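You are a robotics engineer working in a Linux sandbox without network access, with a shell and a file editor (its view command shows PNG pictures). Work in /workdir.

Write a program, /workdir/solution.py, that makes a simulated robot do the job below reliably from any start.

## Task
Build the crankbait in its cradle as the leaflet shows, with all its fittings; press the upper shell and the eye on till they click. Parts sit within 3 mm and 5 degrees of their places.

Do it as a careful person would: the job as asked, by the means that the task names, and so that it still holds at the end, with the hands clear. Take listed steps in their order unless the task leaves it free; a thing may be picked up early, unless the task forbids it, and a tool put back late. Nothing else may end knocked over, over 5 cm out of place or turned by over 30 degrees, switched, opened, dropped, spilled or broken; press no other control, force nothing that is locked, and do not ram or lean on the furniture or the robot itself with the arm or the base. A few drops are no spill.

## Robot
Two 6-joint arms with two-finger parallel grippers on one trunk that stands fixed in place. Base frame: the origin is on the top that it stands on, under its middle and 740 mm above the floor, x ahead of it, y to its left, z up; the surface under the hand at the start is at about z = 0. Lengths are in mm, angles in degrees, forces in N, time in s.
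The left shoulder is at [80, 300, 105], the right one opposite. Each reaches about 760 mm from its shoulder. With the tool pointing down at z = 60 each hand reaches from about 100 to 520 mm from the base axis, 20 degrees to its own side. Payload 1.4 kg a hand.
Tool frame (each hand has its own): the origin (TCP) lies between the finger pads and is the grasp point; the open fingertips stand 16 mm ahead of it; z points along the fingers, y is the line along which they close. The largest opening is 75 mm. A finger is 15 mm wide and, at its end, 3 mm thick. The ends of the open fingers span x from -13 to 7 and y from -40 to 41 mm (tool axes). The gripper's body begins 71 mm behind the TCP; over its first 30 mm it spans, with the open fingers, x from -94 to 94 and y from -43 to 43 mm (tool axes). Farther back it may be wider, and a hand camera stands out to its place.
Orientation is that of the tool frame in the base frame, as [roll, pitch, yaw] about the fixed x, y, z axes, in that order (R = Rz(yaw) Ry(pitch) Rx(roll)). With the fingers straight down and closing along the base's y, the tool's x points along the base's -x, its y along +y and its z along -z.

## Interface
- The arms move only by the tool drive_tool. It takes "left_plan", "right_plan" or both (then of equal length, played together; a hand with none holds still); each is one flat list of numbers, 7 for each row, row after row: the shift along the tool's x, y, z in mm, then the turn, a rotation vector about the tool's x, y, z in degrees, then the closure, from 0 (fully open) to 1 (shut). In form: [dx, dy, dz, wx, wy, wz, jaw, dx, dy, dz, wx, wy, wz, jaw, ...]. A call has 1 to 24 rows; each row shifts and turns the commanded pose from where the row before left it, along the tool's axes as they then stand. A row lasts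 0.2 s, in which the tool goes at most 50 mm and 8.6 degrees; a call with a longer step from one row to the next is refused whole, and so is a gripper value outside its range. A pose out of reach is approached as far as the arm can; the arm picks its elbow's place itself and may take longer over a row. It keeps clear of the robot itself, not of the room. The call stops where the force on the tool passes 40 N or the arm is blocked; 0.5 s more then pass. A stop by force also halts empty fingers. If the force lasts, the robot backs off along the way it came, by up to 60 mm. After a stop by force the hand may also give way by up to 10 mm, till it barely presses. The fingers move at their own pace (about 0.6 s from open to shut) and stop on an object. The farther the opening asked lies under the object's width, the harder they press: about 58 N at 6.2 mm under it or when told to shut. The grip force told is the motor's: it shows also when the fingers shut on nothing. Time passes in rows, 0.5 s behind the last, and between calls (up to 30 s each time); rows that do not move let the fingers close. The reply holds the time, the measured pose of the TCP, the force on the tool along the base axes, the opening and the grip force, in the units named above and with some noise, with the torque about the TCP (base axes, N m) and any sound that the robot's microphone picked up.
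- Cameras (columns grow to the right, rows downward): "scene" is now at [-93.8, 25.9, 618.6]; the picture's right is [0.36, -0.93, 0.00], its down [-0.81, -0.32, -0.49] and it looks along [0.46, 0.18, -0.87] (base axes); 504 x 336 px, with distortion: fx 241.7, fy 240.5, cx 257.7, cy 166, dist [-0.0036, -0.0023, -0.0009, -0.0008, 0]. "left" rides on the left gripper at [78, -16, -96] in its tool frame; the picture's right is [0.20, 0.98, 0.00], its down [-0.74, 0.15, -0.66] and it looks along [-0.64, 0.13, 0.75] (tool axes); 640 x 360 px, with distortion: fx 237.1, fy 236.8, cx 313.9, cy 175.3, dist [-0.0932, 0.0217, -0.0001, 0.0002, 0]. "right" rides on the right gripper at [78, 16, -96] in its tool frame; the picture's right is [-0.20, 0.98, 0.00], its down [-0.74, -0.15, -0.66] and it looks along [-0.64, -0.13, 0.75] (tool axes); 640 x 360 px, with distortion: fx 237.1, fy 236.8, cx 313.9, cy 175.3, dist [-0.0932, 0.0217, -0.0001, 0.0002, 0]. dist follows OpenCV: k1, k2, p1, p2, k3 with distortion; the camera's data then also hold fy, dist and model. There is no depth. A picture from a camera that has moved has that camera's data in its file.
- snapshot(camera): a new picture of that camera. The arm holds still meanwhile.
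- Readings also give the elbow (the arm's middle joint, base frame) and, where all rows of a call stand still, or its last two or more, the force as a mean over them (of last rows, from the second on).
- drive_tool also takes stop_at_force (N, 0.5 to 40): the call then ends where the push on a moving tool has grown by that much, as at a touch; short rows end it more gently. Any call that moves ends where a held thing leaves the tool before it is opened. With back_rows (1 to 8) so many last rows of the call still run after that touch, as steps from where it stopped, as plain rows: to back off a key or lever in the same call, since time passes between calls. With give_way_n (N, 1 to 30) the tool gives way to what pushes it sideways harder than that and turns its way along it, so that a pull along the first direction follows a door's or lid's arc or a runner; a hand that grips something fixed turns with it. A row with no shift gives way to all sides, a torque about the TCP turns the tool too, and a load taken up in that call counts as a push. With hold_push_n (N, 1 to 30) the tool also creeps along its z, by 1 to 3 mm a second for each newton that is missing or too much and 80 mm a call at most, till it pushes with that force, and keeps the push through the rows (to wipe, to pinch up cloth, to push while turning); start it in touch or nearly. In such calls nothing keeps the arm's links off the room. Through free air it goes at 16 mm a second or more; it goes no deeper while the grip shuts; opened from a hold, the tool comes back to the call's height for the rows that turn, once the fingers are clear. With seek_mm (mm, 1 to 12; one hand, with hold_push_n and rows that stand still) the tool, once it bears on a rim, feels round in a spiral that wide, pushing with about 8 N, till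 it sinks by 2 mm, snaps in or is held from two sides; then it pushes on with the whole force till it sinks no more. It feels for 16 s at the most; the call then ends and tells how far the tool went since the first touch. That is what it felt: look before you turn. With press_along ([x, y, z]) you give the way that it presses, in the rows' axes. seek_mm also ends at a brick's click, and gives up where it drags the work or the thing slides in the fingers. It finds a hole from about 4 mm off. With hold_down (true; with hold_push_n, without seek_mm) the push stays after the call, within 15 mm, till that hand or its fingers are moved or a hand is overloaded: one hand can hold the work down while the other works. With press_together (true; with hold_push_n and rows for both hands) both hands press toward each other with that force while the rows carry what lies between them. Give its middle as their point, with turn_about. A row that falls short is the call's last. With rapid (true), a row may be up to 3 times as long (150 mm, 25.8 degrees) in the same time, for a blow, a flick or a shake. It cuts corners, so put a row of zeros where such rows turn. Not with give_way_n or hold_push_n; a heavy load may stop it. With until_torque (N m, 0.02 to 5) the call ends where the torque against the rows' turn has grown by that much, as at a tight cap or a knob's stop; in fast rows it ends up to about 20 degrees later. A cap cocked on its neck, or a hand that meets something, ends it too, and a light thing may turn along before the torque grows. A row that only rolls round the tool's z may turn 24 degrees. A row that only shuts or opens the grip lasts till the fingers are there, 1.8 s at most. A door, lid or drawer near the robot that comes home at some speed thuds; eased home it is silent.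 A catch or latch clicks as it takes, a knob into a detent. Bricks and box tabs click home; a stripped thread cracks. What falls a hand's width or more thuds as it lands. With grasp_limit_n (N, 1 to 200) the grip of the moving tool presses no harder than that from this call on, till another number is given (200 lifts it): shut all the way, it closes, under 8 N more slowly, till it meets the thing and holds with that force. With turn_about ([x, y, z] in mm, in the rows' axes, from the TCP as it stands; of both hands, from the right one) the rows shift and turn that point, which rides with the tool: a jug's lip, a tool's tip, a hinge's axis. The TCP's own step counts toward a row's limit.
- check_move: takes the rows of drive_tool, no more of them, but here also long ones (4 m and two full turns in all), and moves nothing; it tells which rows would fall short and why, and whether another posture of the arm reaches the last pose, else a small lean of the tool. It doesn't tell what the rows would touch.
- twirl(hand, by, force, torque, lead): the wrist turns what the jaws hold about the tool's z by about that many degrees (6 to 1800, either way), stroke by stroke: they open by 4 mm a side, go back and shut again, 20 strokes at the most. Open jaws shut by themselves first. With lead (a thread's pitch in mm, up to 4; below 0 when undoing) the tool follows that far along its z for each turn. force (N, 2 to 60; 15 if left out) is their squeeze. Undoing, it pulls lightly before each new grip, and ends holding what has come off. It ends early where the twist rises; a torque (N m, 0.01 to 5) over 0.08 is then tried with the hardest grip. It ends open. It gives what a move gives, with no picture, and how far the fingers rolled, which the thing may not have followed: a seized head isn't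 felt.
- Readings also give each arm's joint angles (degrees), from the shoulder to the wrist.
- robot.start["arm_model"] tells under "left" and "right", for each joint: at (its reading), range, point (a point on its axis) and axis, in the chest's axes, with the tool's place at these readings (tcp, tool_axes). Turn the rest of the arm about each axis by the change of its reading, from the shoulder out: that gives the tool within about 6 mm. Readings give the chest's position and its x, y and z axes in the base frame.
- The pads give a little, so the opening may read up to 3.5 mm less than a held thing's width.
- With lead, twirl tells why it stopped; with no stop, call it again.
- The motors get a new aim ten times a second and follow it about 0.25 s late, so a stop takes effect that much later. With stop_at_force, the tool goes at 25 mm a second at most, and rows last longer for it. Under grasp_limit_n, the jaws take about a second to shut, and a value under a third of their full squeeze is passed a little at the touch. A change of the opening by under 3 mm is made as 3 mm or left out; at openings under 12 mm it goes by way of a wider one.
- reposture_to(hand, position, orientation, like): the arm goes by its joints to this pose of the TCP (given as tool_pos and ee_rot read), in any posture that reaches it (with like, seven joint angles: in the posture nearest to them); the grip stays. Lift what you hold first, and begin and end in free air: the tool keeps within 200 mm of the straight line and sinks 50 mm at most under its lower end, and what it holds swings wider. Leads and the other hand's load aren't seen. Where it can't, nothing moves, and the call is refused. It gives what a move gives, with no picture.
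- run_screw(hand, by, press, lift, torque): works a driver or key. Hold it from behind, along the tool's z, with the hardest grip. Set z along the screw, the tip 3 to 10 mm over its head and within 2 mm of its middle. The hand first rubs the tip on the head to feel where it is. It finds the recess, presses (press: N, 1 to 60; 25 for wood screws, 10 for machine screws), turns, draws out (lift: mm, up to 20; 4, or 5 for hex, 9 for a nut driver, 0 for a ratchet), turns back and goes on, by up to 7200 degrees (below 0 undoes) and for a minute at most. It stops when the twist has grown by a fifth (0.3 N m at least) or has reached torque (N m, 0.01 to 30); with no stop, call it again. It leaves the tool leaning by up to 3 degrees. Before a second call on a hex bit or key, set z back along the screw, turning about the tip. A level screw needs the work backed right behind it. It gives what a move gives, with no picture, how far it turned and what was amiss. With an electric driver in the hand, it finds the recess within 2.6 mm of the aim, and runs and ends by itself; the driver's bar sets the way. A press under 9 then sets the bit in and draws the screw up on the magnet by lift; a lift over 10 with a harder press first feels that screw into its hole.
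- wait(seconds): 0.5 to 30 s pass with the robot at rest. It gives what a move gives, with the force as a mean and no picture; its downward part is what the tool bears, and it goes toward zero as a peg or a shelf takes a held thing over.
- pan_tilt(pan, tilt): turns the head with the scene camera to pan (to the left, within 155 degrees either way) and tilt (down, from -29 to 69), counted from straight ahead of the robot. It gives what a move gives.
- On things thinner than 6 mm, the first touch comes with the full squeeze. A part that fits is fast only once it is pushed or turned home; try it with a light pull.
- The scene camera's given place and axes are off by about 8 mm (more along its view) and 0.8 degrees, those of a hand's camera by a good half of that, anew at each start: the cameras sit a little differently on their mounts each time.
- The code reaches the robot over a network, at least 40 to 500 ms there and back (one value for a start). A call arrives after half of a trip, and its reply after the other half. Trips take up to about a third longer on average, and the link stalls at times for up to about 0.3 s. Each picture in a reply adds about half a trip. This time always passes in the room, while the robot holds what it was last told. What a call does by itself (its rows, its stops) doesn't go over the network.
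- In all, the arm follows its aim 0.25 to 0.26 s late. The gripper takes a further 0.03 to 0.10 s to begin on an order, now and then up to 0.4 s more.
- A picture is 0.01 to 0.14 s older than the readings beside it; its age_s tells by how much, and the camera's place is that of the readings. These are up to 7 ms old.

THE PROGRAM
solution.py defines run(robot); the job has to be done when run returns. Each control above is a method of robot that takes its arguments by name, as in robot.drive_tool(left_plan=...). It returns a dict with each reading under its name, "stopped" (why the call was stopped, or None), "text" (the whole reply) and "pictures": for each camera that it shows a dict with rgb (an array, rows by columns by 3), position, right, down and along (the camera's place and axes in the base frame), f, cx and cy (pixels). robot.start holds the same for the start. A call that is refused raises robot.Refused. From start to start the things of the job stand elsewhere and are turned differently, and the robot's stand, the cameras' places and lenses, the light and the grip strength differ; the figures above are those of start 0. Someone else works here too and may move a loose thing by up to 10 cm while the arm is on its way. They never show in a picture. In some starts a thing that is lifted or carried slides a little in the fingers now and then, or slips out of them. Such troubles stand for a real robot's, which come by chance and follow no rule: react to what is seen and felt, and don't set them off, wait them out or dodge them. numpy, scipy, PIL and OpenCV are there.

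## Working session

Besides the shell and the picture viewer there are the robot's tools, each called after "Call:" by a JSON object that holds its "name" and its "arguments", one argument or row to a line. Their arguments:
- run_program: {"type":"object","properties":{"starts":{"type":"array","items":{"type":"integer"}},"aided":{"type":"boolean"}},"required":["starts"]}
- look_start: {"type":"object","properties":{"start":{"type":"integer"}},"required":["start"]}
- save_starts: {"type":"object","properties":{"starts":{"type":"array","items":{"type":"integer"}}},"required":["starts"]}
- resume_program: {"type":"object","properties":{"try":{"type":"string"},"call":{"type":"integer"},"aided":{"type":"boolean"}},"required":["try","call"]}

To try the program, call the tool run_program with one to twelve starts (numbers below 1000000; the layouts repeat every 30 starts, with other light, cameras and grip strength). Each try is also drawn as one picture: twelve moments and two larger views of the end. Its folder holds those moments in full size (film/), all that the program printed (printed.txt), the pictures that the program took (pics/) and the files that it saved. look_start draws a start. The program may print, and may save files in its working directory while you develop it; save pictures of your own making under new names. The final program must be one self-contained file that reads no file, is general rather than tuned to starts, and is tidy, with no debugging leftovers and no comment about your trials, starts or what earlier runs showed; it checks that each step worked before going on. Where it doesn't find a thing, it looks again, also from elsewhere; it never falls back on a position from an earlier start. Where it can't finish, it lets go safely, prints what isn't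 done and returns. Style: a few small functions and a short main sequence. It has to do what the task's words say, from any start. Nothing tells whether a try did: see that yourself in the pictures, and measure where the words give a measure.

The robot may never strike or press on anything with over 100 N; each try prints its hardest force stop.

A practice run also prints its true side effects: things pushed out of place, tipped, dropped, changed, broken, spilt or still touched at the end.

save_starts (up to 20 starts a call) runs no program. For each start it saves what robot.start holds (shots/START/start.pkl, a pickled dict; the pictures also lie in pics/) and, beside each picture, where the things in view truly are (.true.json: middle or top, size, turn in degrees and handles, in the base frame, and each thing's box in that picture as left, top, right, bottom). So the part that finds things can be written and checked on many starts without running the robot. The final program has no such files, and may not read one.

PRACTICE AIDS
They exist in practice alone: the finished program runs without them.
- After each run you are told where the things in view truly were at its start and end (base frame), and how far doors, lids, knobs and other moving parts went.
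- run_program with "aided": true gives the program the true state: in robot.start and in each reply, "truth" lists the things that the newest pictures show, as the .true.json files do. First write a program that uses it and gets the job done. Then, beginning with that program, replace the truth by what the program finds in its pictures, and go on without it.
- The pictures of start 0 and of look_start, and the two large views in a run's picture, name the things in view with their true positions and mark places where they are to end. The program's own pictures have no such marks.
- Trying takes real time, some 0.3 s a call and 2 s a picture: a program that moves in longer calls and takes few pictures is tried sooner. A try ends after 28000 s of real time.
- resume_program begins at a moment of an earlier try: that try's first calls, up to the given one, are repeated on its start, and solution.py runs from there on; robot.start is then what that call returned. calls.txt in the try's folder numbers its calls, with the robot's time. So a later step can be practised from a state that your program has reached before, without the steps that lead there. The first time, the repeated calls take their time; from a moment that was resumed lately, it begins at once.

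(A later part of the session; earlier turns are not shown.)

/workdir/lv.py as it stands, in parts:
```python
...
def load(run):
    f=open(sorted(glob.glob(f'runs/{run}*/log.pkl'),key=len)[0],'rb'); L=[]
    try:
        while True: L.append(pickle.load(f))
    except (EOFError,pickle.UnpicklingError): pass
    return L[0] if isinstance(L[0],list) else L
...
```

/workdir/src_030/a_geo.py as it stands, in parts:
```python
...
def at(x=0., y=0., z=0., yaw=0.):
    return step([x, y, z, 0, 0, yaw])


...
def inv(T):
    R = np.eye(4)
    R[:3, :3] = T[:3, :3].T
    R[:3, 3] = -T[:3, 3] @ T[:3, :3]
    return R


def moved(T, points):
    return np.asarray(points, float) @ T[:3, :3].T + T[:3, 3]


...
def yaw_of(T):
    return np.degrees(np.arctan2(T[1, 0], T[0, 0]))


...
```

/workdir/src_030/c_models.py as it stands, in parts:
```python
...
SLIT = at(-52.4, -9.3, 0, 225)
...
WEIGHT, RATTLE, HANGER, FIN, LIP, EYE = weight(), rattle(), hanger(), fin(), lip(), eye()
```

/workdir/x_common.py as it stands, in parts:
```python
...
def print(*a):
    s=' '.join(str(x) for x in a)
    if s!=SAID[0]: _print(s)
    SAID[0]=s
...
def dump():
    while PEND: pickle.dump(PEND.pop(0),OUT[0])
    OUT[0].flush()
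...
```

Call:
{"name": "run_program", "arguments": {
  "starts": [181,187,190,191,193,195,202,204,205,207,208,210]
}}

```text
start 181: the program ran to its end; ended at 1327 s after 530 calls; force stops 0; side effects: none; picture: runs/030_start181/film.png
truly, at the start (base frame, mm): lure cradle middle [360.0, -94.0, 11.0], turned -21.0 degrees; lower lure shell middle [162.0, 161.0, 19.0], turned -152.0 degrees; ballast weight middle [360.0, -420.0, 10.0], turned 92.0 degrees; rattle capsule middle [455.0, -332.0, 22.0], turned -152.0 degrees; hook hanger middle [294.0, -224.0, 23.0], turned -90.0 degrees; ballast weight middle [404.0, -393.0, 10.0], turned -161.0 degrees; rattle capsule middle [387.0, -288.0, 22.0], turned -112.0 degrees; hook hanger middle [294.0, -274.0, 23.0], turned -90.0 degrees; diving lip middle [362.0, -239.0, 26.0], turned -90.0 degrees; tail fin middle [296.0, -341.0, 23.0], turned -90.0 degrees; upper lure shell middle [368.0, 320.0, 19.0], turned 146.0 degrees; lure eye middle [366.0, -335.0, 22.0], turned -90.0 degrees; lure fittings board middle [356.0, -290.0, 11.0], turned -90.0 degrees; lure shell board middle [278.0, 243.0, 9.0], turned -78.0 degrees; blue t-shirt middle [354.0, 487.0, 30.0], its own corners (two of the hem, then the upper outer ends) [[388.0, 600.0, 3.0], [296.0, 492.0, 2.0], [311.0, 478.0, 14.0], [429.0, 526.0, 1.0]], the middle of its top edge [325.0, 424.0, 5.0], 19% lying open; leaflet middle [619.0, -95.0, 133.0], turned -87.0 degrees
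truly, at the end (base frame, mm): lure cradle middle [360.0, -94.0, 11.0], turned -21.0 degrees; lower lure shell middle [349.0, -90.0, 20.0], turned -21.0 degrees; ballast weight middle [322.0, -77.0, 23.0], turned -154.0 degrees; rattle capsule middle [384.0, -99.0, 23.0], turned 48.0 degrees; hook hanger middle [322.0, -108.0, 22.0], turned -20.0 degrees; ballast weight middle [343.0, -85.0, 23.0], turned -124.0 degrees; rattle capsule middle [365.0, -91.0, 23.0], turned -28.0 degrees; hook hanger middle [364.0, -119.0, 22.0], turned -21.0 degrees; diving lip middle [274.0, -90.0, 24.0], turned -154.0 degrees; tail fin middle [437.0, -123.0, 22.0], turned -20.0 degrees; upper lure shell middle [349.0, -90.0, 31.0], turned -21.0 degrees

start 187: the program ran to its end; ended at 1116 s after 521 calls; force stops 0; side effects: none; picture: runs/030_start187/film.png
truly, at the start (base frame, mm): lure cradle middle [277.0, 186.0, 11.0], turned 0.0 degrees; lower lure shell middle [313.0, 498.0, 17.0], turned -13.0 degrees; ballast weight middle [335.0, -208.0, 22.0], turned -55.0 degrees; rattle capsule middle [295.0, -232.0, 22.0], turned 172.0 degrees; hook hanger middle [301.0, -67.0, 23.0], turned -122.0 degrees; ballast weight middle [421.0, -102.0, 10.0], turned -48.0 degrees; rattle capsule middle [385.0, -82.0, 10.0], turned -153.0 degrees; hook hanger middle [274.0, -109.0, 23.0], turned -122.0 degrees; diving lip middle [351.0, -115.0, 26.0], turned -122.0 degrees; tail fin middle [242.0, -167.0, 23.0], turned -122.0 degrees; upper lure shell middle [328.0, 336.0, 24.0], turned 81.0 degrees; lure shell board middle [309.0, 391.0, 9.0], turned -99.0 degrees; lure fittings board middle [319.0, -155.0, 11.0], turned -122.0 degrees; leaflet middle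 [578.0, 119.0, 133.0], turned -89.0 degrees; blue t-shirt middle [304.0, 637.0, 30.0], its own corners (two of the hem, then the upper outer ends) [[338.0, 750.0, 3.0], [246.0, 642.0, 2.0], [261.0, 628.0, 14.0], [379.0, 676.0, 1.0]], the middle of its top edge [275.0, 574.0, 5.0], 19% lying open
truly, at the end (base frame, mm): lure cradle middle [277.0, 186.0, 11.0], turned 0.0 degrees; lower lure shell middle [265.0, 186.0, 20.0], turned 1.0 degrees; hook hanger middle [247.0, 159.0, 22.0], turned 1.0 degrees; hook hanger middle [290.0, 164.0, 22.0], turned 1.0 degrees; diving lip middle [194.0, 157.0, 24.0], turned -134.0 degrees; tail fin middle [360.0, 188.0, 22.0], turned 2.0 degrees; upper lure shell middle [265.0, 186.0, 31.0], turned 1.0 degrees; lure eye middle [205.0, 190.0, 40.0], turned -72.0 degrees
the right arm does not reach there; trying again

start 190: the program ran to its end; ended at 1236 s after 534 calls; force stops 0; side effects: none; picture: runs/030_start190/film.png
truly, at the start (base frame, mm): lure cradle middle [329.0, 202.0, 11.0], turned -169.0 degrees; lower lure shell middle [126.0, 475.0, 17.0], turned 72.0 degrees; ballast weight middle [199.0, -28.0, 10.0], turned 83.0 degrees; rattle capsule middle [426.0, -112.0, 10.0], turned -13.0 degrees; ballast weight middle [191.0, 15.0, 10.0], turned -106.0 degrees; diving lip middle [312.0, 11.0, 26.0], turned -90.0 degrees; tail fin middle [246.0, -91.0, 23.0], turned -90.0 degrees; upper lure shell middle [347.0, 449.0, 19.0], turned 100.0 degrees; leaflet middle [576.0, 220.0, 133.0], turned -90.0 degrees; lure shell board middle [250.0, 478.0, 9.0], turned -86.0 degrees; lure fittings board middle [306.0, -40.0, 11.0], turned -90.0 degrees
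truly, at the end (base frame, mm): lure cradle middle [329.0, 202.0, 11.0], turned -169.0 degrees; hook hanger middle [354.0, 234.0, 22.0], turned -168.0 degrees; diving lip middle [403.0, 245.0, 24.0], turned 59.0 degrees; tail fin middle [248.0, 184.0, 22.0], turned -167.0 degrees; upper lure shell middle [341.0, 204.0, 31.0], turned -168.0 degrees; lure eye middle [400.0, 213.0, 40.0], turned 104.0 degrees
the fingers did not get down to the lower shell; trying again

start 191: the program ran to its end; ended at 1533 s after 597 calls; force stops 0; side effects: none; picture: runs/030_start191/film.png
truly, at the start (base frame, mm): lure cradle middle [336.0, 149.0, 11.0], turned 0.0 degrees; lower lure shell middle [270.0, 478.0, 15.0], turned 101.0 degrees; ballast weight middle [333.0, -12.0, 10.0], turned -179.0 degrees; rattle capsule middle [378.0, -71.0, 22.0], turned 156.0 degrees; hook hanger middle [288.0, -37.0, 23.0], turned -99.0 degrees; ballast weight middle [228.0, -67.0, 7.0], turned 79.0 degrees; rattle capsule middle [483.0, -97.0, 10.0], turned -139.0 degrees; hook hanger middle [280.0, -87.0, 23.0], turned -99.0 degrees; diving lip middle [353.0, -62.0, 26.0], turned -99.0 degrees; tail fin middle [273.0, -153.0, 23.0], turned -99.0 degrees; upper lure shell middle [508.0, 490.0, 17.0], turned 107.0 degrees; lure shell board middle [399.0, 461.0, 9.0], turned -91.0 degrees; lure fittings board middle [339.0, -112.0, 11.0], turned -99.0 degrees; leaflet middle [621.0, 170.0, 133.0], turned -92.0 degrees; blue t-shirt middle [354.0, 687.0, 30.0], its own corners (two of the hem, then the upper outer ends) [[388.0, 800.0, 3.0], [296.0, 692.0, 2.0], [311.0, 678.0, 14.0], [429.0, 726.0, 1.0]], the middle of its top edge [325.0, 624.0, 5.0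], 19% lying open
truly, at the end (base frame, mm): lure cradle middle [336.0, 149.0, 11.0], turned 0.0 degrees; lower lure shell middle [325.0, 150.0, 20.0], turned 0.0 degrees; hook hanger middle [306.0, 123.0, 22.0], turned 0.0 degrees; hook hanger middle [349.0, 127.0, 22.0], turned 0.0 degrees; diving lip middle [253.0, 120.0, 24.0], turned -133.0 degrees; tail fin middle [419.0, 151.0, 22.0], turned 2.0 degrees; upper lure shell middle [325.0, 150.0, 31.0], turned 0.0 degrees; lure eye middle [265.0, 154.0, 40.0], turned 164.0 degrees
the hanger 2 slipped out; trying again
the hanger 2 is not to be found; trying again

start 193: the program ran to its end; ended at 1337 s after 621 calls; force stops 0; side effects: none; picture: runs/030_start193/film.png
truly, at the start (base frame, mm): lure cradle middle [292.0, 168.0, 11.0], turned -52.0 degrees; lower lure shell middle [161.0, 548.0, 10.0], turned -108.0 degrees; ballast weight middle [469.0, -120.0, 10.0], turned 115.0 degrees; rattle capsule middle [391.0, -66.0, 22.0], turned 133.0 degrees; hook hanger middle [275.0, -11.0, 23.0], turned -103.0 degrees; ballast weight middle [479.0, -45.0, 10.0], turned 100.0 degrees; rattle capsule middle [214.0, -15.0, 5.0], turned 78.0 degrees; hook hanger middle [264.0, -60.0, 23.0], turned -103.0 degrees; diving lip middle [338.0, -41.0, 26.0], turned -103.0 degrees; tail fin middle [251.0, -125.0, 23.0], turned -103.0 degrees; upper lure shell middle [381.0, 461.0, 18.0], turned 113.0 degrees; leaflet middle [614.0, 199.0, 133.0], turned -88.0 degrees; lure shell board middle [263.0, 450.0, 9.0], turned -111.0 degrees; lure fittings board middle [321.0, -89.0, 11.0], turned -103.0 degrees; blue t-shirt middle [354.0, 687.0, 30.0], its own corners (two of the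 hem, then the upper outer ends) [[388.0, 800.0, 3.0], [296.0, 692.0, 2.0], [311.0, 678.0, 14.0], [429.0, 726.0, 1.0]], the middle of its top edge [325.0, 624.0, 5.0], 19% lying open
truly, at the end (base frame, mm): lure cradle middle [292.0, 168.0, 11.0], turned -52.0 degrees; lower lure shell middle [285.0, 177.0, 20.0], turned -51.0 degrees; hook hanger middle [252.0, 174.0, 22.0], turned -50.0 degrees; hook hanger middle [282.0, 144.0, 22.0], turned -50.0 degrees; diving lip middle [218.0, 214.0, 24.0], turned 175.0 degrees; tail fin middle [345.0, 104.0, 22.0], turned -51.0 degrees; upper lure shell middle [285.0, 177.0, 31.0], turned -51.0 degrees; lure eye middle [250.0, 226.0, 40.0], turned 101.0 degrees
the fingers did not get down to the rattle 1; trying again

start 195: the program ran to its end; ended at 1343 s after 560 calls; force stops 0; side effects: none; picture: runs/030_start195/film.png
truly, at the start (base frame, mm): lure cradle middle [382.0, 142.0, 11.0], turned 131.0 degrees; lower lure shell middle [154.0, 411.0, 16.0], turned -97.0 degrees; ballast weight middle [472.0, -118.0, 10.0], turned 177.0 degrees; rattle capsule middle [386.0, -74.0, 22.0], turned -63.0 degrees; hook hanger middle [272.0, -47.0, 23.0], turned -107.0 degrees; ballast weight middle [428.0, -85.0, 22.0], turned 168.0 degrees; rattle capsule middle [357.0, -135.0, 22.0], turned -48.0 degrees; hook hanger middle [258.0, -95.0, 23.0], turned -107.0 degrees; diving lip middle [333.0, -81.0, 26.0], turned -107.0 degrees; tail fin middle [241.0, -160.0, 23.0], turned -107.0 degrees; upper lure shell middle [348.0, 495.0, 23.0], turned 64.0 degrees; lure fittings board middle [313.0, -129.0, 11.0], turned -107.0 degrees; lure shell board middle [274.0, 452.0, 9.0],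 turned -95.0 degrees; leaflet middle [625.0, 147.0, 133.0], turned -92.0 degrees; blue t-shirt middle [354.0, 687.0, 30.0], its own corners (two of the hem, then the upper outer ends) [[388.0, 800.0, 3.0], [296.0, 692.0, 2.0], [311.0, 678.0, 14.0], [429.0, 726.0, 1.0]], the middle of its top edge [325.0, 624.0, 5.0], 19% lying open
truly, at the end (base frame, mm): lure cradle middle [382.0, 142.0, 11.0], turned 131.0 degrees; lower lure shell middle [390.0, 133.0, 20.0], turned 132.0 degrees; diving lip middle [456.0, 98.0, 24.0], turned -5.0 degrees; tail fin middle [327.0, 203.0, 22.0], turned 132.0 degrees; upper lure shell middle [390.0, 133.0, 31.0], turned 132.0 degrees; lure eye middle [427.0, 86.0, 40.0], turned -77.0 degrees
the fingers did not get down to the lower shell; trying again

start 202: the program ran to its end; ended at 1075 s after 499 calls; force stops 0; side effects: none; picture: runs/030_start202/film.png
truly, at the start (base frame, mm): lure cradle middle [334.0, 160.0, 11.0], turned 9.0 degrees; lower lure shell middle [279.0, 396.0, 22.0], turned -36.0 degrees; ballast weight middle [427.0, -41.0, 10.0], turned -84.0 degrees; rattle capsule middle [323.0, -133.0, 22.0], turned 47.0 degrees; hook hanger middle [224.0, 8.0, 23.0], turned -86.0 degrees; ballast weight middle [372.0, -89.0, 22.0], turned 92.0 degrees; rattle capsule middle [182.0, -63.0, 10.0], turned 76.0 degrees; hook hanger middle [227.0, -42.0, 23.0], turned -86.0 degrees; diving lip middle [293.0, -2.0, 26.0], turned -86.0 degrees; tail fin middle [235.0, -108.0, 23.0], turned -86.0 degrees; upper lure shell middle [281.0, 558.0, 19.0], turned -140.0 degrees; leaflet middle [577.0, 270.0, 133.0], turned -90.0 degrees; lure shell board middle [342.0, 483.0, 9.0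], turned -76.0 degrees; lure fittings board middle [291.0, -53.0, 11.0], turned -86.0 degrees
truly, at the end (base frame, mm): lure cradle middle [334.0, 160.0, 11.0], turned 9.0 degrees; lower lure shell middle [322.0, 158.0, 20.0], turned 10.0 degrees; hook hanger middle [307.0, 128.0, 22.0], turned 10.0 degrees; hook hanger middle [349.0, 140.0, 22.0], turned 10.0 degrees; diving lip middle [257.0, 119.0, 24.0], turned -126.0 degrees; tail fin middle [415.0, 174.0, 22.0], turned 10.0 degrees; upper lure shell middle [322.0, 158.0, 31.0], turned 10.0 degrees; lure eye middle [262.0, 151.0, 40.0], turned -112.0 degrees

start 204: the program ran to its end; ended at 942 s after 439 calls; force stops 0; side effects: none; picture: runs/030_start204/film.png
truly, at the start (base frame, mm): lure cradle middle [322.0, 142.0, 11.0], turned 95.0 degrees; lower lure shell middle [177.0, 282.0, 10.0], turned -83.0 degrees; ballast weight middle [143.0, -61.0, 10.0], turned 37.0 degrees; rattle capsule middle [295.0, -27.0, 22.0], turned 55.0 degrees; hook hanger middle [194.0, -24.0, 23.0], turned -90.0 degrees; ballast weight middle [304.0, -88.0, 22.0], turned -166.0 degrees; rattle capsule middle [376.0, -33.0, 10.0], turned 9.0 degrees; hook hanger middle [194.0, -74.0, 23.0], turned -90.0 degrees; diving lip middle [262.0, -39.0, 26.0], turned -90.0 degrees; tail fin middle [196.0, -141.0, 23.0], turned -90.0 degrees; upper lure shell middle [276.0, 470.0, 22.0], turned 105.0 degrees; lure eye middle [266.0, -135.0, 22.0], turned -90.0 degrees; lure shell board middle [273.0, 420.0, 9.0], turned -72.0 degrees; leaflet middle [527.0, 71.0, 133.0], turned -89.0 degrees; lure fittings board middle [256.0, -90.0, 11.0], turned -90.0 degrees; blue t-shirt middle [254.0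, 687.0, 30.0], its own corners (two of the hem, then the upper outer ends) [[288.0, 800.0, 3.0], [196.0, 692.0, 2.0], [211.0, 678.0, 14.0], [329.0, 726.0, 1.0]], the middle of its top edge [225.0, 624.0, 5.0], 19% lying open
truly, at the end (base frame, mm): lure cradle middle [322.0, 142.0, 11.0], turned 95.0 degrees; lower lure shell middle [323.0, 129.0, 20.0], turned 96.0 degrees; hook hanger middle [352.0, 113.0, 22.0], turned 96.0 degrees; hook hanger middle [343.0, 156.0, 22.0], turned 96.0 degrees; diving lip middle [357.0, 63.0, 24.0], turned -39.0 degrees; tail fin middle [314.0, 223.0, 22.0], turned 95.0 degrees; upper lure shell middle [323.0, 129.0, 31.0], turned 96.0 degrees

start 205: the program ran to its end; ended at 1121 s after 492 calls; force stops 0; side effects: none; picture: runs/030_start205/film.png
truly, at the start (base frame, mm): lure cradle middle [353.0, 109.0, 11.0], turned -178.0 degrees; lower lure shell middle [232.0, 493.0, 17.0], turned 152.0 degrees; ballast weight middle [369.0, -163.0, 22.0], turned 30.0 degrees; rattle capsule middle [231.0, -69.0, 10.0], turned 177.0 degrees; hook hanger middle [294.0, -24.0, 23.0], turned -90.0 degrees; ballast weight middle [472.0, -15.0, 10.0], turned 129.0 degrees; rattle capsule middle [419.0, 10.0, 10.0], turned 125.0 degrees; hook hanger middle [294.0, -74.0, 23.0], turned -90.0 degrees; diving lip middle [362.0, -39.0, 26.0], turned -90.0 degrees; tail fin middle [296.0, -141.0, 23.0], turned -90.0 degrees; upper lure shell middle [469.0, 519.0, 19.0], turned -160.0 degrees; lure eye middle [366.0, -135.0, 22.0], turned -90.0 degrees; lure shell board middle [374.0, 472.0, 9.0], turned -77.0 degrees; lure fittings board middle [356.0, -90.0, 11.0], turned -90.0 degrees; leaflet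 middle [604.0, 122.0, 133.0], turned -91.0 degrees; blue t-shirt middle [354.0, 687.0, 30.0], its own corners (two of the hem, then the upper outer ends) [[388.0, 800.0, 3.0], [296.0, 692.0, 2.0], [311.0, 678.0, 14.0], [429.0, 726.0, 1.0]], the middle of its top edge [325.0, 624.0, 5.0], 19% lying open
truly, at the end (base frame, mm): lure cradle middle [353.0, 109.0, 11.0], turned -178.0 degrees; lower lure shell middle [366.0, 108.0, 20.0], turned -179.0 degrees; hook hanger middle [384.0, 136.0, 22.0], turned -179.0 degrees; hook hanger middle [341.0, 130.0, 22.0], turned -178.0 degrees; diving lip middle [436.0, 140.0, 24.0], turned 52.0 degrees; tail fin middle [271.0, 105.0, 22.0], turned -176.0 degrees; upper lure shell middle [366.0, 108.0, 31.0], turned -179.0 degrees; lure eye middle [426.0, 106.0, 40.0], turned -70.0 degrees

start 207: the program ran to its end; ended at 1049 s after 453 calls; force stops 0; side effects: none; picture: runs/030_start207/film.png
truly, at the start (base frame, mm): lure cradle middle [307.0, 112.0, 11.0], turned -22.0 degrees; lower lure shell middle [231.0, 353.0, 20.0], turned -9.0 degrees; ballast weight middle [383.0, -14.0, 22.0], turned -144.0 degrees; hook hanger middle [274.0, -23.0, 23.0], turned -90.0 degrees; ballast weight middle [468.0, -61.0, 10.0], turned -18.0 degrees; rattle capsule middle [369.0, -50.0, 22.0], turned -26.0 degrees; hook hanger middle [274.0, -73.0, 23.0], turned -90.0 degrees; diving lip middle [342.0, -38.0, 26.0], turned -90.0 degrees; tail fin middle [277.0, -140.0, 23.0], turned -90.0 degrees; upper lure shell middle [480.0, 466.0, 16.0], turned -17.0 degrees; lure eye middle [347.0, -134.0, 22.0], turned -90.0 degrees; lure shell board middle [346.0, 421.0, 9.0], turned -93.0 degrees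; lure fittings board middle [337.0, -89.0, 11.0], turned -90.0 degrees; leaflet middle [625.0, 103.0, 133.0], turned -90.0 degrees; blue t-shirt middle [354.0, 687.0, 30.0], its own corners (two of the hem, then the upper outer ends) [[388.0, 800.0, 3.0], [296.0, 692.0, 2.0], [311.0, 678.0, 14.0], [429.0, 726.0, 1.0]], the middle of its top edge [325.0, 624.0, 5.0], 19% lying open
truly, at the end (base frame, mm): lure cradle middle [307.0, 112.0, 11.0], turned -22.0 degrees; lower lure shell middle [296.0, 118.0, 20.0], turned -22.0 degrees; hook hanger middle [268.0, 101.0, 22.0], turned -22.0 degrees; hook hanger middle [309.0, 88.0, 22.0], turned -22.0 degrees; diving lip middle [220.0, 119.0, 24.0], turned -157.0 degrees; tail fin middle [383.0, 82.0, 22.0], turned -21.0 degrees; upper lure shell middle [296.0, 118.0, 31.0], turned -22.0 degrees; lure eye middle [242.0, 144.0, 40.0], turned -54.0 degrees

start 208: the program ran to its end; ended at 1224 s after 537 calls; force stops 0; side effects: none; picture: runs/030_start208/film.png
truly, at the start (base frame, mm): lure cradle middle [303.0, 110.0, 11.0], turned 155.0 degrees; lower lure shell middle [294.0, 426.0, 23.0], turned 148.0 degrees; ballast weight middle [427.0, -181.0, 7.0], turned -96.0 degrees; rattle capsule middle [256.0, -66.0, 22.0], turned 166.0 degrees; hook hanger middle [220.0, -87.0, 23.0], turned -74.0 degrees; ballast weight middle [265.0, -104.0, 22.0], turned -170.0 degrees; rattle capsule middle [485.0, -84.0, 10.0], turned 130.0 degrees; hook hanger middle [233.0, -135.0, 23.0], turned -74.0 degrees; diving lip middle [289.0, -83.0, 26.0], turned -74.0 degrees; tail fin middle [253.0, -198.0, 23.0], turned -74.0 degrees; upper lure shell middle [490.0, 484.0, 19.0],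 turned 170.0 degrees; lure shell board middle [391.0, 423.0, 9.0], turned -107.0 degrees; lure fittings board middle [297.0, -134.0, 11.0], turned -74.0 degrees; leaflet middle [626.0, 170.0, 133.0], turned -90.0 degrees; blue t-shirt middle [354.0, 687.0, 30.0], its own corners (two of the hem, then the upper outer ends) [[388.0, 800.0, 3.0], [296.0, 692.0, 2.0], [311.0, 678.0, 14.0], [429.0, 726.0, 1.0]], the middle of its top edge [325.0, 624.0, 5.0], 19% lying open
truly, at the end (base frame, mm): lure cradle middle [303.0, 110.0, 11.0], turned 155.0 degrees; lower lure shell middle [314.0, 105.0, 20.0], turned 154.0 degrees; hook hanger middle [342.0, 121.0, 22.0], turned 155.0 degrees; hook hanger middle [301.0, 136.0, 22.0], turned 155.0 degrees; diving lip middle [389.0, 101.0, 24.0], turned 25.0 degrees; tail fin middle [228.0, 144.0, 22.0], turned 158.0 degrees; upper lure shell middle [314.0, 105.0, 31.0], turned 155.0 degrees; lure eye middle [366.0, 75.0, 40.0], turned -55.0 degrees

start 210: the program ran to its end; ended at 1097 s after 500 calls; force stops 0; side effects: none; picture: runs/030_start210/film.png
truly, at the start (base frame, mm): lure cradle middle [301.0, 139.0, 11.0], turned -46.0 degrees; lower lure shell middle [231.0, 495.0, 19.0], turned 2.0 degrees; ballast weight middle [384.0, -183.0, 22.0], turned 37.0 degrees; rattle capsule middle [368.0, -96.0, 22.0], turned -30.0 degrees; hook hanger middle [303.0, -32.0, 23.0], turned -91.0 degrees; ballast weight middle [474.0, 10.0, 7.0], turned 156.0 degrees; rattle capsule middle [345.0, -185.0, 22.0], turned -15.0 degrees; hook hanger middle [302.0, -81.0, 23.0], turned -91.0 degrees; diving lip middle [371.0, -48.0, 26.0], turned -91.0 degrees; tail fin middle [303.0,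 -148.0, 23.0], turned -91.0 degrees; upper lure shell middle [409.0, 503.0, 23.0], turned 58.0 degrees; lure eye middle [373.0, -144.0, 22.0], turned -91.0 degrees; lure shell board middle [348.0, 464.0, 9.0], turned -98.0 degrees; lure fittings board middle [364.0, -99.0, 11.0], turned -91.0 degrees; leaflet middle [595.0, 114.0, 133.0], turned -88.0 degrees; blue t-shirt middle [354.0, 687.0, 30.0], its own corners (two of the hem, then the upper outer ends) [[388.0, 800.0, 3.0], [296.0, 692.0, 2.0], [311.0, 678.0, 14.0], [429.0, 726.0, 1.0]], the middle of its top edge [325.0, 624.0, 5.0], 19% lying open
truly, at the end (base frame, mm): lure cradle middle [301.0, 139.0, 11.0], turned -46.0 degrees; lower lure shell middle [294.0, 148.0, 20.0], turned -46.0 degrees; hook hanger middle [261.0, 143.0, 22.0], turned -45.0 degrees; hook hanger middle [294.0, 115.0, 22.0], turned -46.0 degrees; diving lip middle [224.0, 179.0, 24.0], turned -179.0 degrees; tail fin middle [359.0, 81.0, 22.0], turned -44.0 degrees; upper lure shell middle [294.0, 148.0, 31.0], turned -46.0 degrees; lure eye middle [255.0, 194.0, 40.0], turned -162.0 degrees
```

```bash
cd /workdir && cat > t43.py <<'EOF'
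import numpy as np
np.set_printoptions(precision=1,suppress=True)
E={181:dict(c=(360,-94,-21),lo=(349,-90,20,-21),h1=(322,-108,22,-20),h2=(364,-119,22,-21),lip=(274,-90,24,-154),fin=(437,-123,22,-20),up=(349,-90,31,-21)),
187:dict(c=(277,186,0),lo=(265,186,20,1),h1=(247,159,22,1),h2=(290,164,22,1),lip=(194,157,24,-134),fin=(360,188,22,2),up=(265,186,31,1),eye=(205,190,40,0)),
190:dict(c=(329,202,-169),h1=(354,234,22,-168),lip=(403,245,24,59),fin=(248,184,22,-167),up=(341,204,31,-168),eye=(400,213,40,0)),
191:dict(c=(336,149,0),lo=(325,150,20,0),h1=(306,123,22,0),h2=(349,127,22,0),lip=(253,120,24,-133),fin=(419,151,22,2),up=(325,150,31,0),eye=(265,154,40,0)),
193:dict(c=(292,168,-52),lo=(285,177,20,-51),h1=(252,174,22,-50),h2=(282,144,22,-50),lip=(218,214,24,175),fin=(345,104,22,-51),up=(285,177,31,-51),eye=(250,226,40,0)),
195:dict(c=(382,142,131),lo=(390,133,20,132),lip=(456,98,24,-5),fin=(327,203,22,132),up=(390,133,31,132),eye=(427,86,40,0)),
202:dict(c=(334,160,9),lo=(322,158,20,10),h1=(307,128,22,10),h2=(349,140,22,10),lip=(257,119,24,-126),fin=(415,174,22,10),up=(322,158,31,10),eye=(262,151,40,0)),
204:dict(c=(322,142,95),lo=(323,129,20,96),h1=(352,113,22,96),h2=(343,156,22,96),lip=(357,63,24,-39),fin=(314,223,22,95),up=(323,129,31,96)),
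205:dict(c=(353,109,-178),lo=(366,108,20,-179),h1=(384,136,22,-179),h2=(341,130,22,-178),lip=(436,140,24,52),fin=(271,105,22,-176),up=(366,108,31,-179),eye=(426,106,40,0)),
207:dict(c=(307,112,-22),lo=(296,118,20,-22),h1=(268,101,22,-22),h2=(309,88,22,-22),lip=(220,119,24,-157),fin=(383,82,22,-21),up=(296,118,31,-22),eye=(242,144,40,0)),
208:dict(c=(303,110,155),lo=(314,105,20,154),h1=(342,121,22,155),h2=(301,136,22,155),lip=(389,101,24,25),fin=(228,144,22,158),up=(314,105,31,155),eye=(366,75,40,0)),
210:dict(c=(301,139,-46),lo=(294,148,20,-46),h1=(261,143,22,-45),h2=(294,115,22,-46),lip=(224,179,24,-179),fin=(359,81,22,-44),up=(294,148,31,-46),eye=(255,194,40,0))}
def rel(p,o,yaw):
    a=np.radians(yaw); d=np.subtract(p[:2],o[:2]); return np.array([d@[np.cos(a),np.sin(a)],d@[-np.sin(a),np.cos(a)],(p[3]-yaw+180)%360-180])
for k in ('up','h1','h2','lip','fin','eye'):
    print(k,' '.join('%d:%s'%(s,str((rel(e[k],e['c'],e['c'][2]) if k=='up' else rel(e[k],e['up'],e['up'][3]))[:2 if k=='eye' else 3].round(1)).replace('  ',' ')) for s,e in E.items() if k in e))
EOF
python t43.py; ls runs/030_start181 runs/030_start181/film; ls runs/030_start181/pics | tail -6
```

```text
up 181:[-11.7 -0.2  0. ] 187:[-12.  0.  1.] 190:[-12.2  0.3  1. ] 191:[-11.  1.  0.] 193:[-11.4  0.  1. ] 195:[-12.  -0.1  1. ] 202:[-12.2 -0.1  1. ] 204:[-13.  0.1  1. ] 205:[-13.  1.5 -1. ] 207:[-12.4  1.4  0. ] 208:[-12.1 -0.1  0. ] 210:[-11.3  1.2  0. ]
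h1 181:[-18.8 -26.5  1. ] 187:[-18.5 -26.7  0. ] 190:[-19. -26.6  0. ] 191:[-19. -27.  0.] 193:[-18.4 -27.5  1. ] 202:[-20. -26.9  0. ] 204:[-18.9 -27.2  0. ] 205:[-18.5 -27.7  0. ] 207:[-19.6 -26.3  0. ] 208:[-18.6 -26.3  0. ] 210:[-19.3 -27.2  1. ]
h2 181:[ 24.4 -21.7  0. ] 187:[ 24.6 -22.4  0. ] 191:[ 24. -23.  0.] 193:[ 23.8 -23.1  1. ] 202:[ 23.5 -22.4  0. ] 204:[ 24.8 -22.7  0. ] 205:[ 24.6 -22.4  1. ] 207:[ 23.3 -22.9  0. ] 208:[ 24.9 -22.6  0. ] 210:[ 23.7 -22.9  0. ]
lip 181:[ -70.  -26.9 -133. ] 187:[ -71.5 -27.8 -135. ] 190:[ -69.2 -27.2 -133. ] 191:[ -72. -30. -133.] 193:[ -70.9 -28.8 -134. ] 195:[ -70.2 -25.6 -137. ] 202:[ -70.8 -27.1 -136. ] 204:[ -69.2 -26.9 -135. ] 205:[ -70.5 -30.8 -129. ] 207:[ -70.8 -27.5 -135. ] 208:[ -69.7 -28.1 -130. ] 210:[ -70.9 -28.8 -133. ]
fin 181:[94.  0.7 1. ] 187:[95.  0.3 1. ] 190:[95.1 0.2 1. ] 191:[94. 1. 2.] 193:[94.5 0.7 0. ] 195:[94.2 -0.  0. ] 202:[94.4 -0.4 0. ] 204:[94.4 -0.9 -1. ] 205:[95.  1.3 3. ] 207:[94.2 -0.8 1. ] 208:[94.4 1.  3. ] 210:[93.3 0.2 2. ]
eye 187:[-59.9  5. ] 190:[-59.6  3.5] 191:[-60.  4.] 193:[-60.1  3.6] 195:[-59.7  4. ] 202:[-60.3  3.5] 205:[-60.  3.] 207:[-59.8  3.9] 208:[-59.8  5.2] 210:[-60.2  3.9]
runs/030_start181:
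calls.txt
film
film.png
pics
printed.txt
solution.py

runs/030_start181/film:
00_0s.png
01_40s.png
02_78s.png
03_140s.png
04_221s.png
05_315s.png
06_439s.png
07_608s.png
08_796s.png
09_1006s.png
10_1186s.png
11_1327s.png
580_right.json
580_right.png
581_right.json
581_right.png
583_right.json
583_right.png
```

```bash
cd /workdir && cat > t44.py <<'EOF'
from lv import *
np.set_printoptions(precision=1,suppress=True,linewidth=220,sign=' ')
def relt(e):
    g=lambda n:[t for t in e['truth'] if t['name']==n]
    lip,lo,cr=g('diving lip'),g('lower lure shell'),g('lure cradle')
    if not(lip and lo): return None
    T=at(*lo[0]['centre'][:2],0,lo[0]['yaw'])@SLIT
    p=moved(inv(T),lip[0]['centre']); y=(lip[0]['yaw']-yaw_of(T)+90)%180-90
    return np.array([p[0]-24,p[1],y,lip[0]['tilt']])
rows=[]
for d in sorted(glob.glob('runs/02[6789]_start*')):
    try: L=load(d[5:])
    except Exception: continue
    looks=[e for e in L if e['kind']=='look']
    def last(f):
        for e in looks[::-1]:
            if f(e) and relt(e) is not None: return relt(e)
    a=last(lambda e:e['tag']=='lip' and 'hook_in' in e['where'])
    b=last(lambda e:e['tag']=='lip' and 'seated' in e['where'])
    c=last(lambda e:e['tag']=='upper shell' and 'line_up' in e['where'])
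    u=last(lambda e:e['tag']=='upper shell' and 'seated' in e['where'])
    z=last(lambda e:e['tag']=='eye')
    if z is None or a is None: continue
    fl=[f for e in looks if e['tag']=='lip' and 'seated' in e['where'] for f in e['fits'] if f[0] and f[0][0]=='LIP']
    f=fl[-1]; R=inv(f[4])@f[1]; m=moved(R,LIP.middle)-LIP.middle+(1.2,0,0)
    S=lambda v:'%4.1f %4.1f %3.0f %2.0f'%tuple(v) if v is not None else ' '*16
    print('%-7s'%(d[5:8]+d[14:]),S(a),'|',S(b),'(%4.1f %4.1f %4.1f)'%(m[0],m[1],yaw_of(R)),'|',S(c),'|',S(u),'|',S(z))
    rows.append((d,a,b,c,u,z))
pickle.dump(rows,open('liprows.pkl','wb'))
EOF
echo "run     in hand          | seated (fit) | before upper | upper on | end"; python t44.py; python - <<'EOF'
import json
d=json.load(open('/workdir/shots/0/pics/000_scene.true.json')) if __import__('os').path.exists('/workdir/shots/0/pics/000_scene.true.json') else None
print(d and d.keys())
EOF
```

```text
run     in hand          | seated (fit) | before upper | upper on | end
02634    1.0  0.8  -1  2 |  0.8 -0.6  -1  0 ( 0.2 -0.1 -0.9) | -0.1  0.4  -1  0 | -0.1  0.4  -1  0 |  2.2  1.2   5  0
02638    0.6 -0.2   0  1 |  0.6 -0.2   0  0 ( 0.7  0.4  0.3) |  0.7  1.2   1  0 |  1.4  0.5   1  0 |  0.8 -0.7  -3  0
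02639    0.2 -0.1   0  1 |  0.2 -0.1   1  0 ( 0.0  0.6  0.7) |  0.5 -0.1   0  0 |  1.4  0.1   0  0 |  2.0  1.3   3  0
02644    1.0  0.3  -1  2 |  1.0  0.3  -1  0 ( 0.5  0.1 -0.7) |  1.9 -0.1  -1  0 |  1.9 -0.1   0  0 |  2.9 -0.5   0  0
02646    0.6  0.0   0  0 |  0.6  0.0   0  0 ( 0.1  0.6  0.1) | -0.6 -0.4   0  0 |  0.8 -0.6   0  0 |  0.0 -1.2   0  0
02648    0.7 -0.0   0  1 |  0.7 -0.0   0  0 ( 0.4  1.0  0.5) | -0.4 -0.2  -2  0 |  1.0 -0.8   0  0 |  1.9 -0.3   0  0
02652    1.3  0.2  -1  2 |  1.3  0.2  -1  0 ( 0.2  0.1 -1.1) |  1.6 -0.4   0  0 |  1.6 -0.4  -1  0 |  2.2 -1.2  -1  0
02666   -0.3 -0.9  -1  1 |  1.2  1.4   1  0 ( 0.1  1.4  1.4) |  3.6  0.4   0  0 |  4.2  1.6   2  0 |  4.2  0.6   2  0
02673   -0.0 -0.6  -1  1 | -0.0 -0.6  -1  0 ( 0.3  0.4 -1.1) |  2.0 -0.4   0  6 |  2.9  0.7   2  0 |  3.0 -0.3   1  0
02677    0.6  0.0   0  0 |  0.6  0.0   0  0 (-0.0  0.5 -0.3) |  0.8  1.4   1  0 |  2.6 -0.9   0  0 |  2.0 -0.2   0  0
02679   -0.2 -0.0  -1  4 | -0.2 -0.0  -1  0 ( 0.6 -0.1 -0.8) |  0.5 -0.5   0  0 |  0.5 -0.5   0  0 |  1.4 -0.8   0  0
027102   0.4 -0.5  -2  1 |  0.4 -0.5  -2  0 ( 0.2 -0.2 -1.8) |  0.4 -0.5  -2  0 | -0.3  0.2  -1  0 |  2.3  0.6   2  0
027105   0.7  0.2   0  2 |  0.7  0.2   0  0 (-0.1  0.3  0.1) |  1.1 -1.0   0  0 |  0.7  0.2   1  0 |  0.7  0.2   1  0
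027106   0.6  0.0   0  0 |  0.6  0.0   0  0 ( 0.3  0.3  0.2) | -0.0  0.8   1  0 |  0.6  0.0   1  0 |  1.4 -1.4  -1  0
027111   1.0  0.1  -2  2 |  1.7 -0.6  -1  0 ( 0.8  0.0 -1.2) |  0.3  0.8   0  0 |  0.3  0.8   0  0 |  0.3  0.8   1  0
027113   0.6 -0.2  -2  2 |  0.4  0.3   0  0 (-0.1  0.6  0.1) | -0.8 -0.2  -1  0 |  0.6 -0.2  -1  0 |  1.3 -0.9  -1  0
027115   0.7  1.2   0  0 |  0.7  1.2   0  0 (-0.1  0.0 -0.7) | -0.5  0.8   1  0 |  0.2  0.0   0  0 |  0.2  0.0   0  0
027117   0.9 -0.0  -1  1 | -0.0  0.4  -1  0 ( 0.4  0.3 -1.1) |  0.5 -0.9   0  0 |  1.0  0.3   0  0 |  2.5  1.1   2  0
027118   0.4  1.2   0  1 |  1.1  0.1   1  0 ( 0.7  0.0  0.5) | -0.9 -1.9  -4  0 |  1.0 -0.1  -1  0 |  0.4 -1.3  -3  0
027119   0.2 -0.1   0  1 |  0.0  0.9   0  0 (-0.0  0.7  0.2) |  0.6 -1.1  -1  0 |  1.4 -0.9   0  0 |  1.4 -0.9   0  0
02795    0.5  0.1   0  1 |  0.5  0.1   0  0 ( 0.0  0.3  0.1) | -0.1  0.3  -2  0 | -0.1  0.3  -2  0 | -0.1  0.3  -1  0
02797    0.4  0.3  -1  1 |  0.4  0.3   0  0 ( 0.1 -0.3 -0.5) |  0.5  1.7   1  0 |  0.5  1.7   1  0 | -0.3  1.0   2  0
02798    0.6 -0.2   0  2 |  0.6 -0.2   0  0 ( 0.3  1.2  0.4) | -0.0  0.5   1  0 |  0.6 -0.2   1  0 |  0.8 -0.7   0  0
028120  -0.1  0.7   0  0 |  1.9 -0.3   0  0 ( 2.5 -0.4 -0.5) |  1.4 -0.5  -1  0 |  0.9  0.7   0  0 |  3.4  0.9   1  0
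028121  -0.0  0.4   0  1 | -0.0  0.4  -1  0 (-0.2  0.1 -0.3) | -0.1  0.1  -1  0 |  0.8 -0.3  -1  0 | -0.6 -0.8   0  0
028122  -0.9  0.1   0  1 | -0.0 -1.0   0  0 ( 0.3 -0.4 -0.4) |  1.0 -0.6  -1  0 |  1.3  0.4   0  0 |  1.0 -0.6   0  0
028123   1.0  1.3   1  1 | -0.1 -0.7   0  0 ( 0.3  0.4 -0.0) | -0.2  0.7   0  0 |  1.3 -0.6   0  0 |  1.3 -0.6   0  0
028127   0.4  0.3  -1  0 |  0.4  0.3  -1  0 (-0.2 -0.4 -1.0) |  3.3  1.7   1  0 |  3.3  1.7   1  0 |  5.0  2.0   5  0
028130   0.2 -0.6  -1  1 | -0.4  0.7  -1  0 (-0.0 -0.2 -1.5) |  0.8  0.2  -2  0 |  1.9  0.5  -1  0 |  2.5 -0.3  -1  0
028132   0.5  0.9   0  0 |  0.5  0.9   0  0 ( 0.3  0.5 -0.6) | -0.7  0.5   0  0 |  0.7  0.4   0  0 |  1.1  0.1   3  0
028133  -0.0 -0.6  -1  1 | -0.0 -0.6  -1  0 ( 0.6  1.1 -0.6) |  1.9  0.6   1  0 |  1.9  0.6   1  0 |  1.9  0.6   1  0
028135  -0.3  0.1   0  1 |  0.7  0.2   0  0 ( 0.1  0.5  0.1) | -0.4  1.1   0  0 |  1.2  1.4   1  0 |  0.7 -0.8  -2  0
028144   0.7  0.4  -1  2 | -0.0 -0.3   0  0 ( 0.1  0.7 -0.2) |  0.3  0.6  -1  0 |  1.0 -0.2   0  0 |  1.5  1.0   1  0
028146   0.4 -0.6  -2  2 |  0.4 -0.6  -1  0 ( 0.2  0.3 -0.5) |  1.0  0.2   0  0 |  2.6 -0.9   0  0 |  3.2  0.4   1  0
029127   0.4  0.3  -1  1 |  0.4  0.3  -1  0 (-0.3  0.4 -0.8) |  1.9  0.3   0  0 |  1.9  0.3   1  0 |  3.6  2.0   6  0
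029131   0.3  0.8   0  2 |  1.1 -1.8  -4  0 ( 0.7 -1.5 -4.2) | -0.3 -0.4  -3  0 |  0.4 -1.1  -1  0 |  0.4 -1.1  -3  0
029154   0.8 -0.6  -2  4 |  1.6  0.0  -2  0 ( 0.6 -0.7 -2.2) | -0.9 -0.1  -2  0 |  0.5 -0.4  -2  0 |  2.2 -0.8   0  0
029156   0.3  0.3  -1  1 |  1.3  0.4  -1  0 ( 0.7 -0.7 -1.7) |  1.3  0.4  -1  0 |  1.3  0.4  -1  0 |  0.9  0.5   4  0
029159   0.2 -0.1  -1  1 |  0.2 -0.1   0  0 ( 0.4  0.5 -0.7) |  0.5 -0.1   0  0 |  1.4  0.1   0  0 |  1.4  0.1   0  0
029164   0.1  0.6  -2  2 | -0.3 -0.3  -1  0 ( 0.2 -0.6 -1.5) |  0.1  0.6  -1  0 |  0.1  0.6  -1  0 |  0.1  0.6  -1  0
029167  -0.2 -0.6   0  1 |  1.2 -0.8   0  0 ( 0.6 -0.5 -0.8) |  1.4  0.6   1  0 |  2.6 -0.9  -1  0 |  2.0 -0.2  -1  0
029168   0.2  0.9   0  1 |  0.2  0.9   0  0 ( 0.0  0.8  0.0) |  0.0 -1.1  -3  0 |  1.0 -0.8   0  0 |  0.1  1.0   0  0
029169   0.7 -0.3  -1  1 |  0.7 -0.3  -1  0 (-0.2  0.2 -0.6) | -0.8 -1.2  -2  0 |  0.7 -0.3  -1  0 |  1.3  0.9   1  0
029172   0.2 -0.2  -2  1 |  0.8 -1.0  -2  0 ( 0.3 -0.0 -1.2) | -0.4  0.7   0  0 |  0.2 -0.2   0  0 | -0.4  0.7   0  0
029173   0.6 -0.2  -1  1 |  0.6 -0.2  -1  0 ( 0.3  0.5  0.1) | -0.0  0.5   0  0 | -0.0  0.5   0  0 |  0.6 -0.2   0  0
029179   0.7  1.1   0  2 |  0.2 -0.1  -1  0 ( 0.1 -0.2 -0.5) |  0.0  0.9   0  0 |  0.4 -1.1  -1  0 |  0.4 -1.1  -2  0
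dict_keys(['time_s', 'things'])
29:ctx7: run 019 (12 starts, 85 min, 3 OOM-killed: keep <250MB/proc). someone moves the CRADLE too. told camera place has a constant world offset (~1mm) -> LS fix. after hold_push the command STAYS deep (0.9 N/mm). slips ~5%/pick, slides 7-9deg. iv.py RUN a b = belief vs truth; hv.py zoom; rp.py replay/profile
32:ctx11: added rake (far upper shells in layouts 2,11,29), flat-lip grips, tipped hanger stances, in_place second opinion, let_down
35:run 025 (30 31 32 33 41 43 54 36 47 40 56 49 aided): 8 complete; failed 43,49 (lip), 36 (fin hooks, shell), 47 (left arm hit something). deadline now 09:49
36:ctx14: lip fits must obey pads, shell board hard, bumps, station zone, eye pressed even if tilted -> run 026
```

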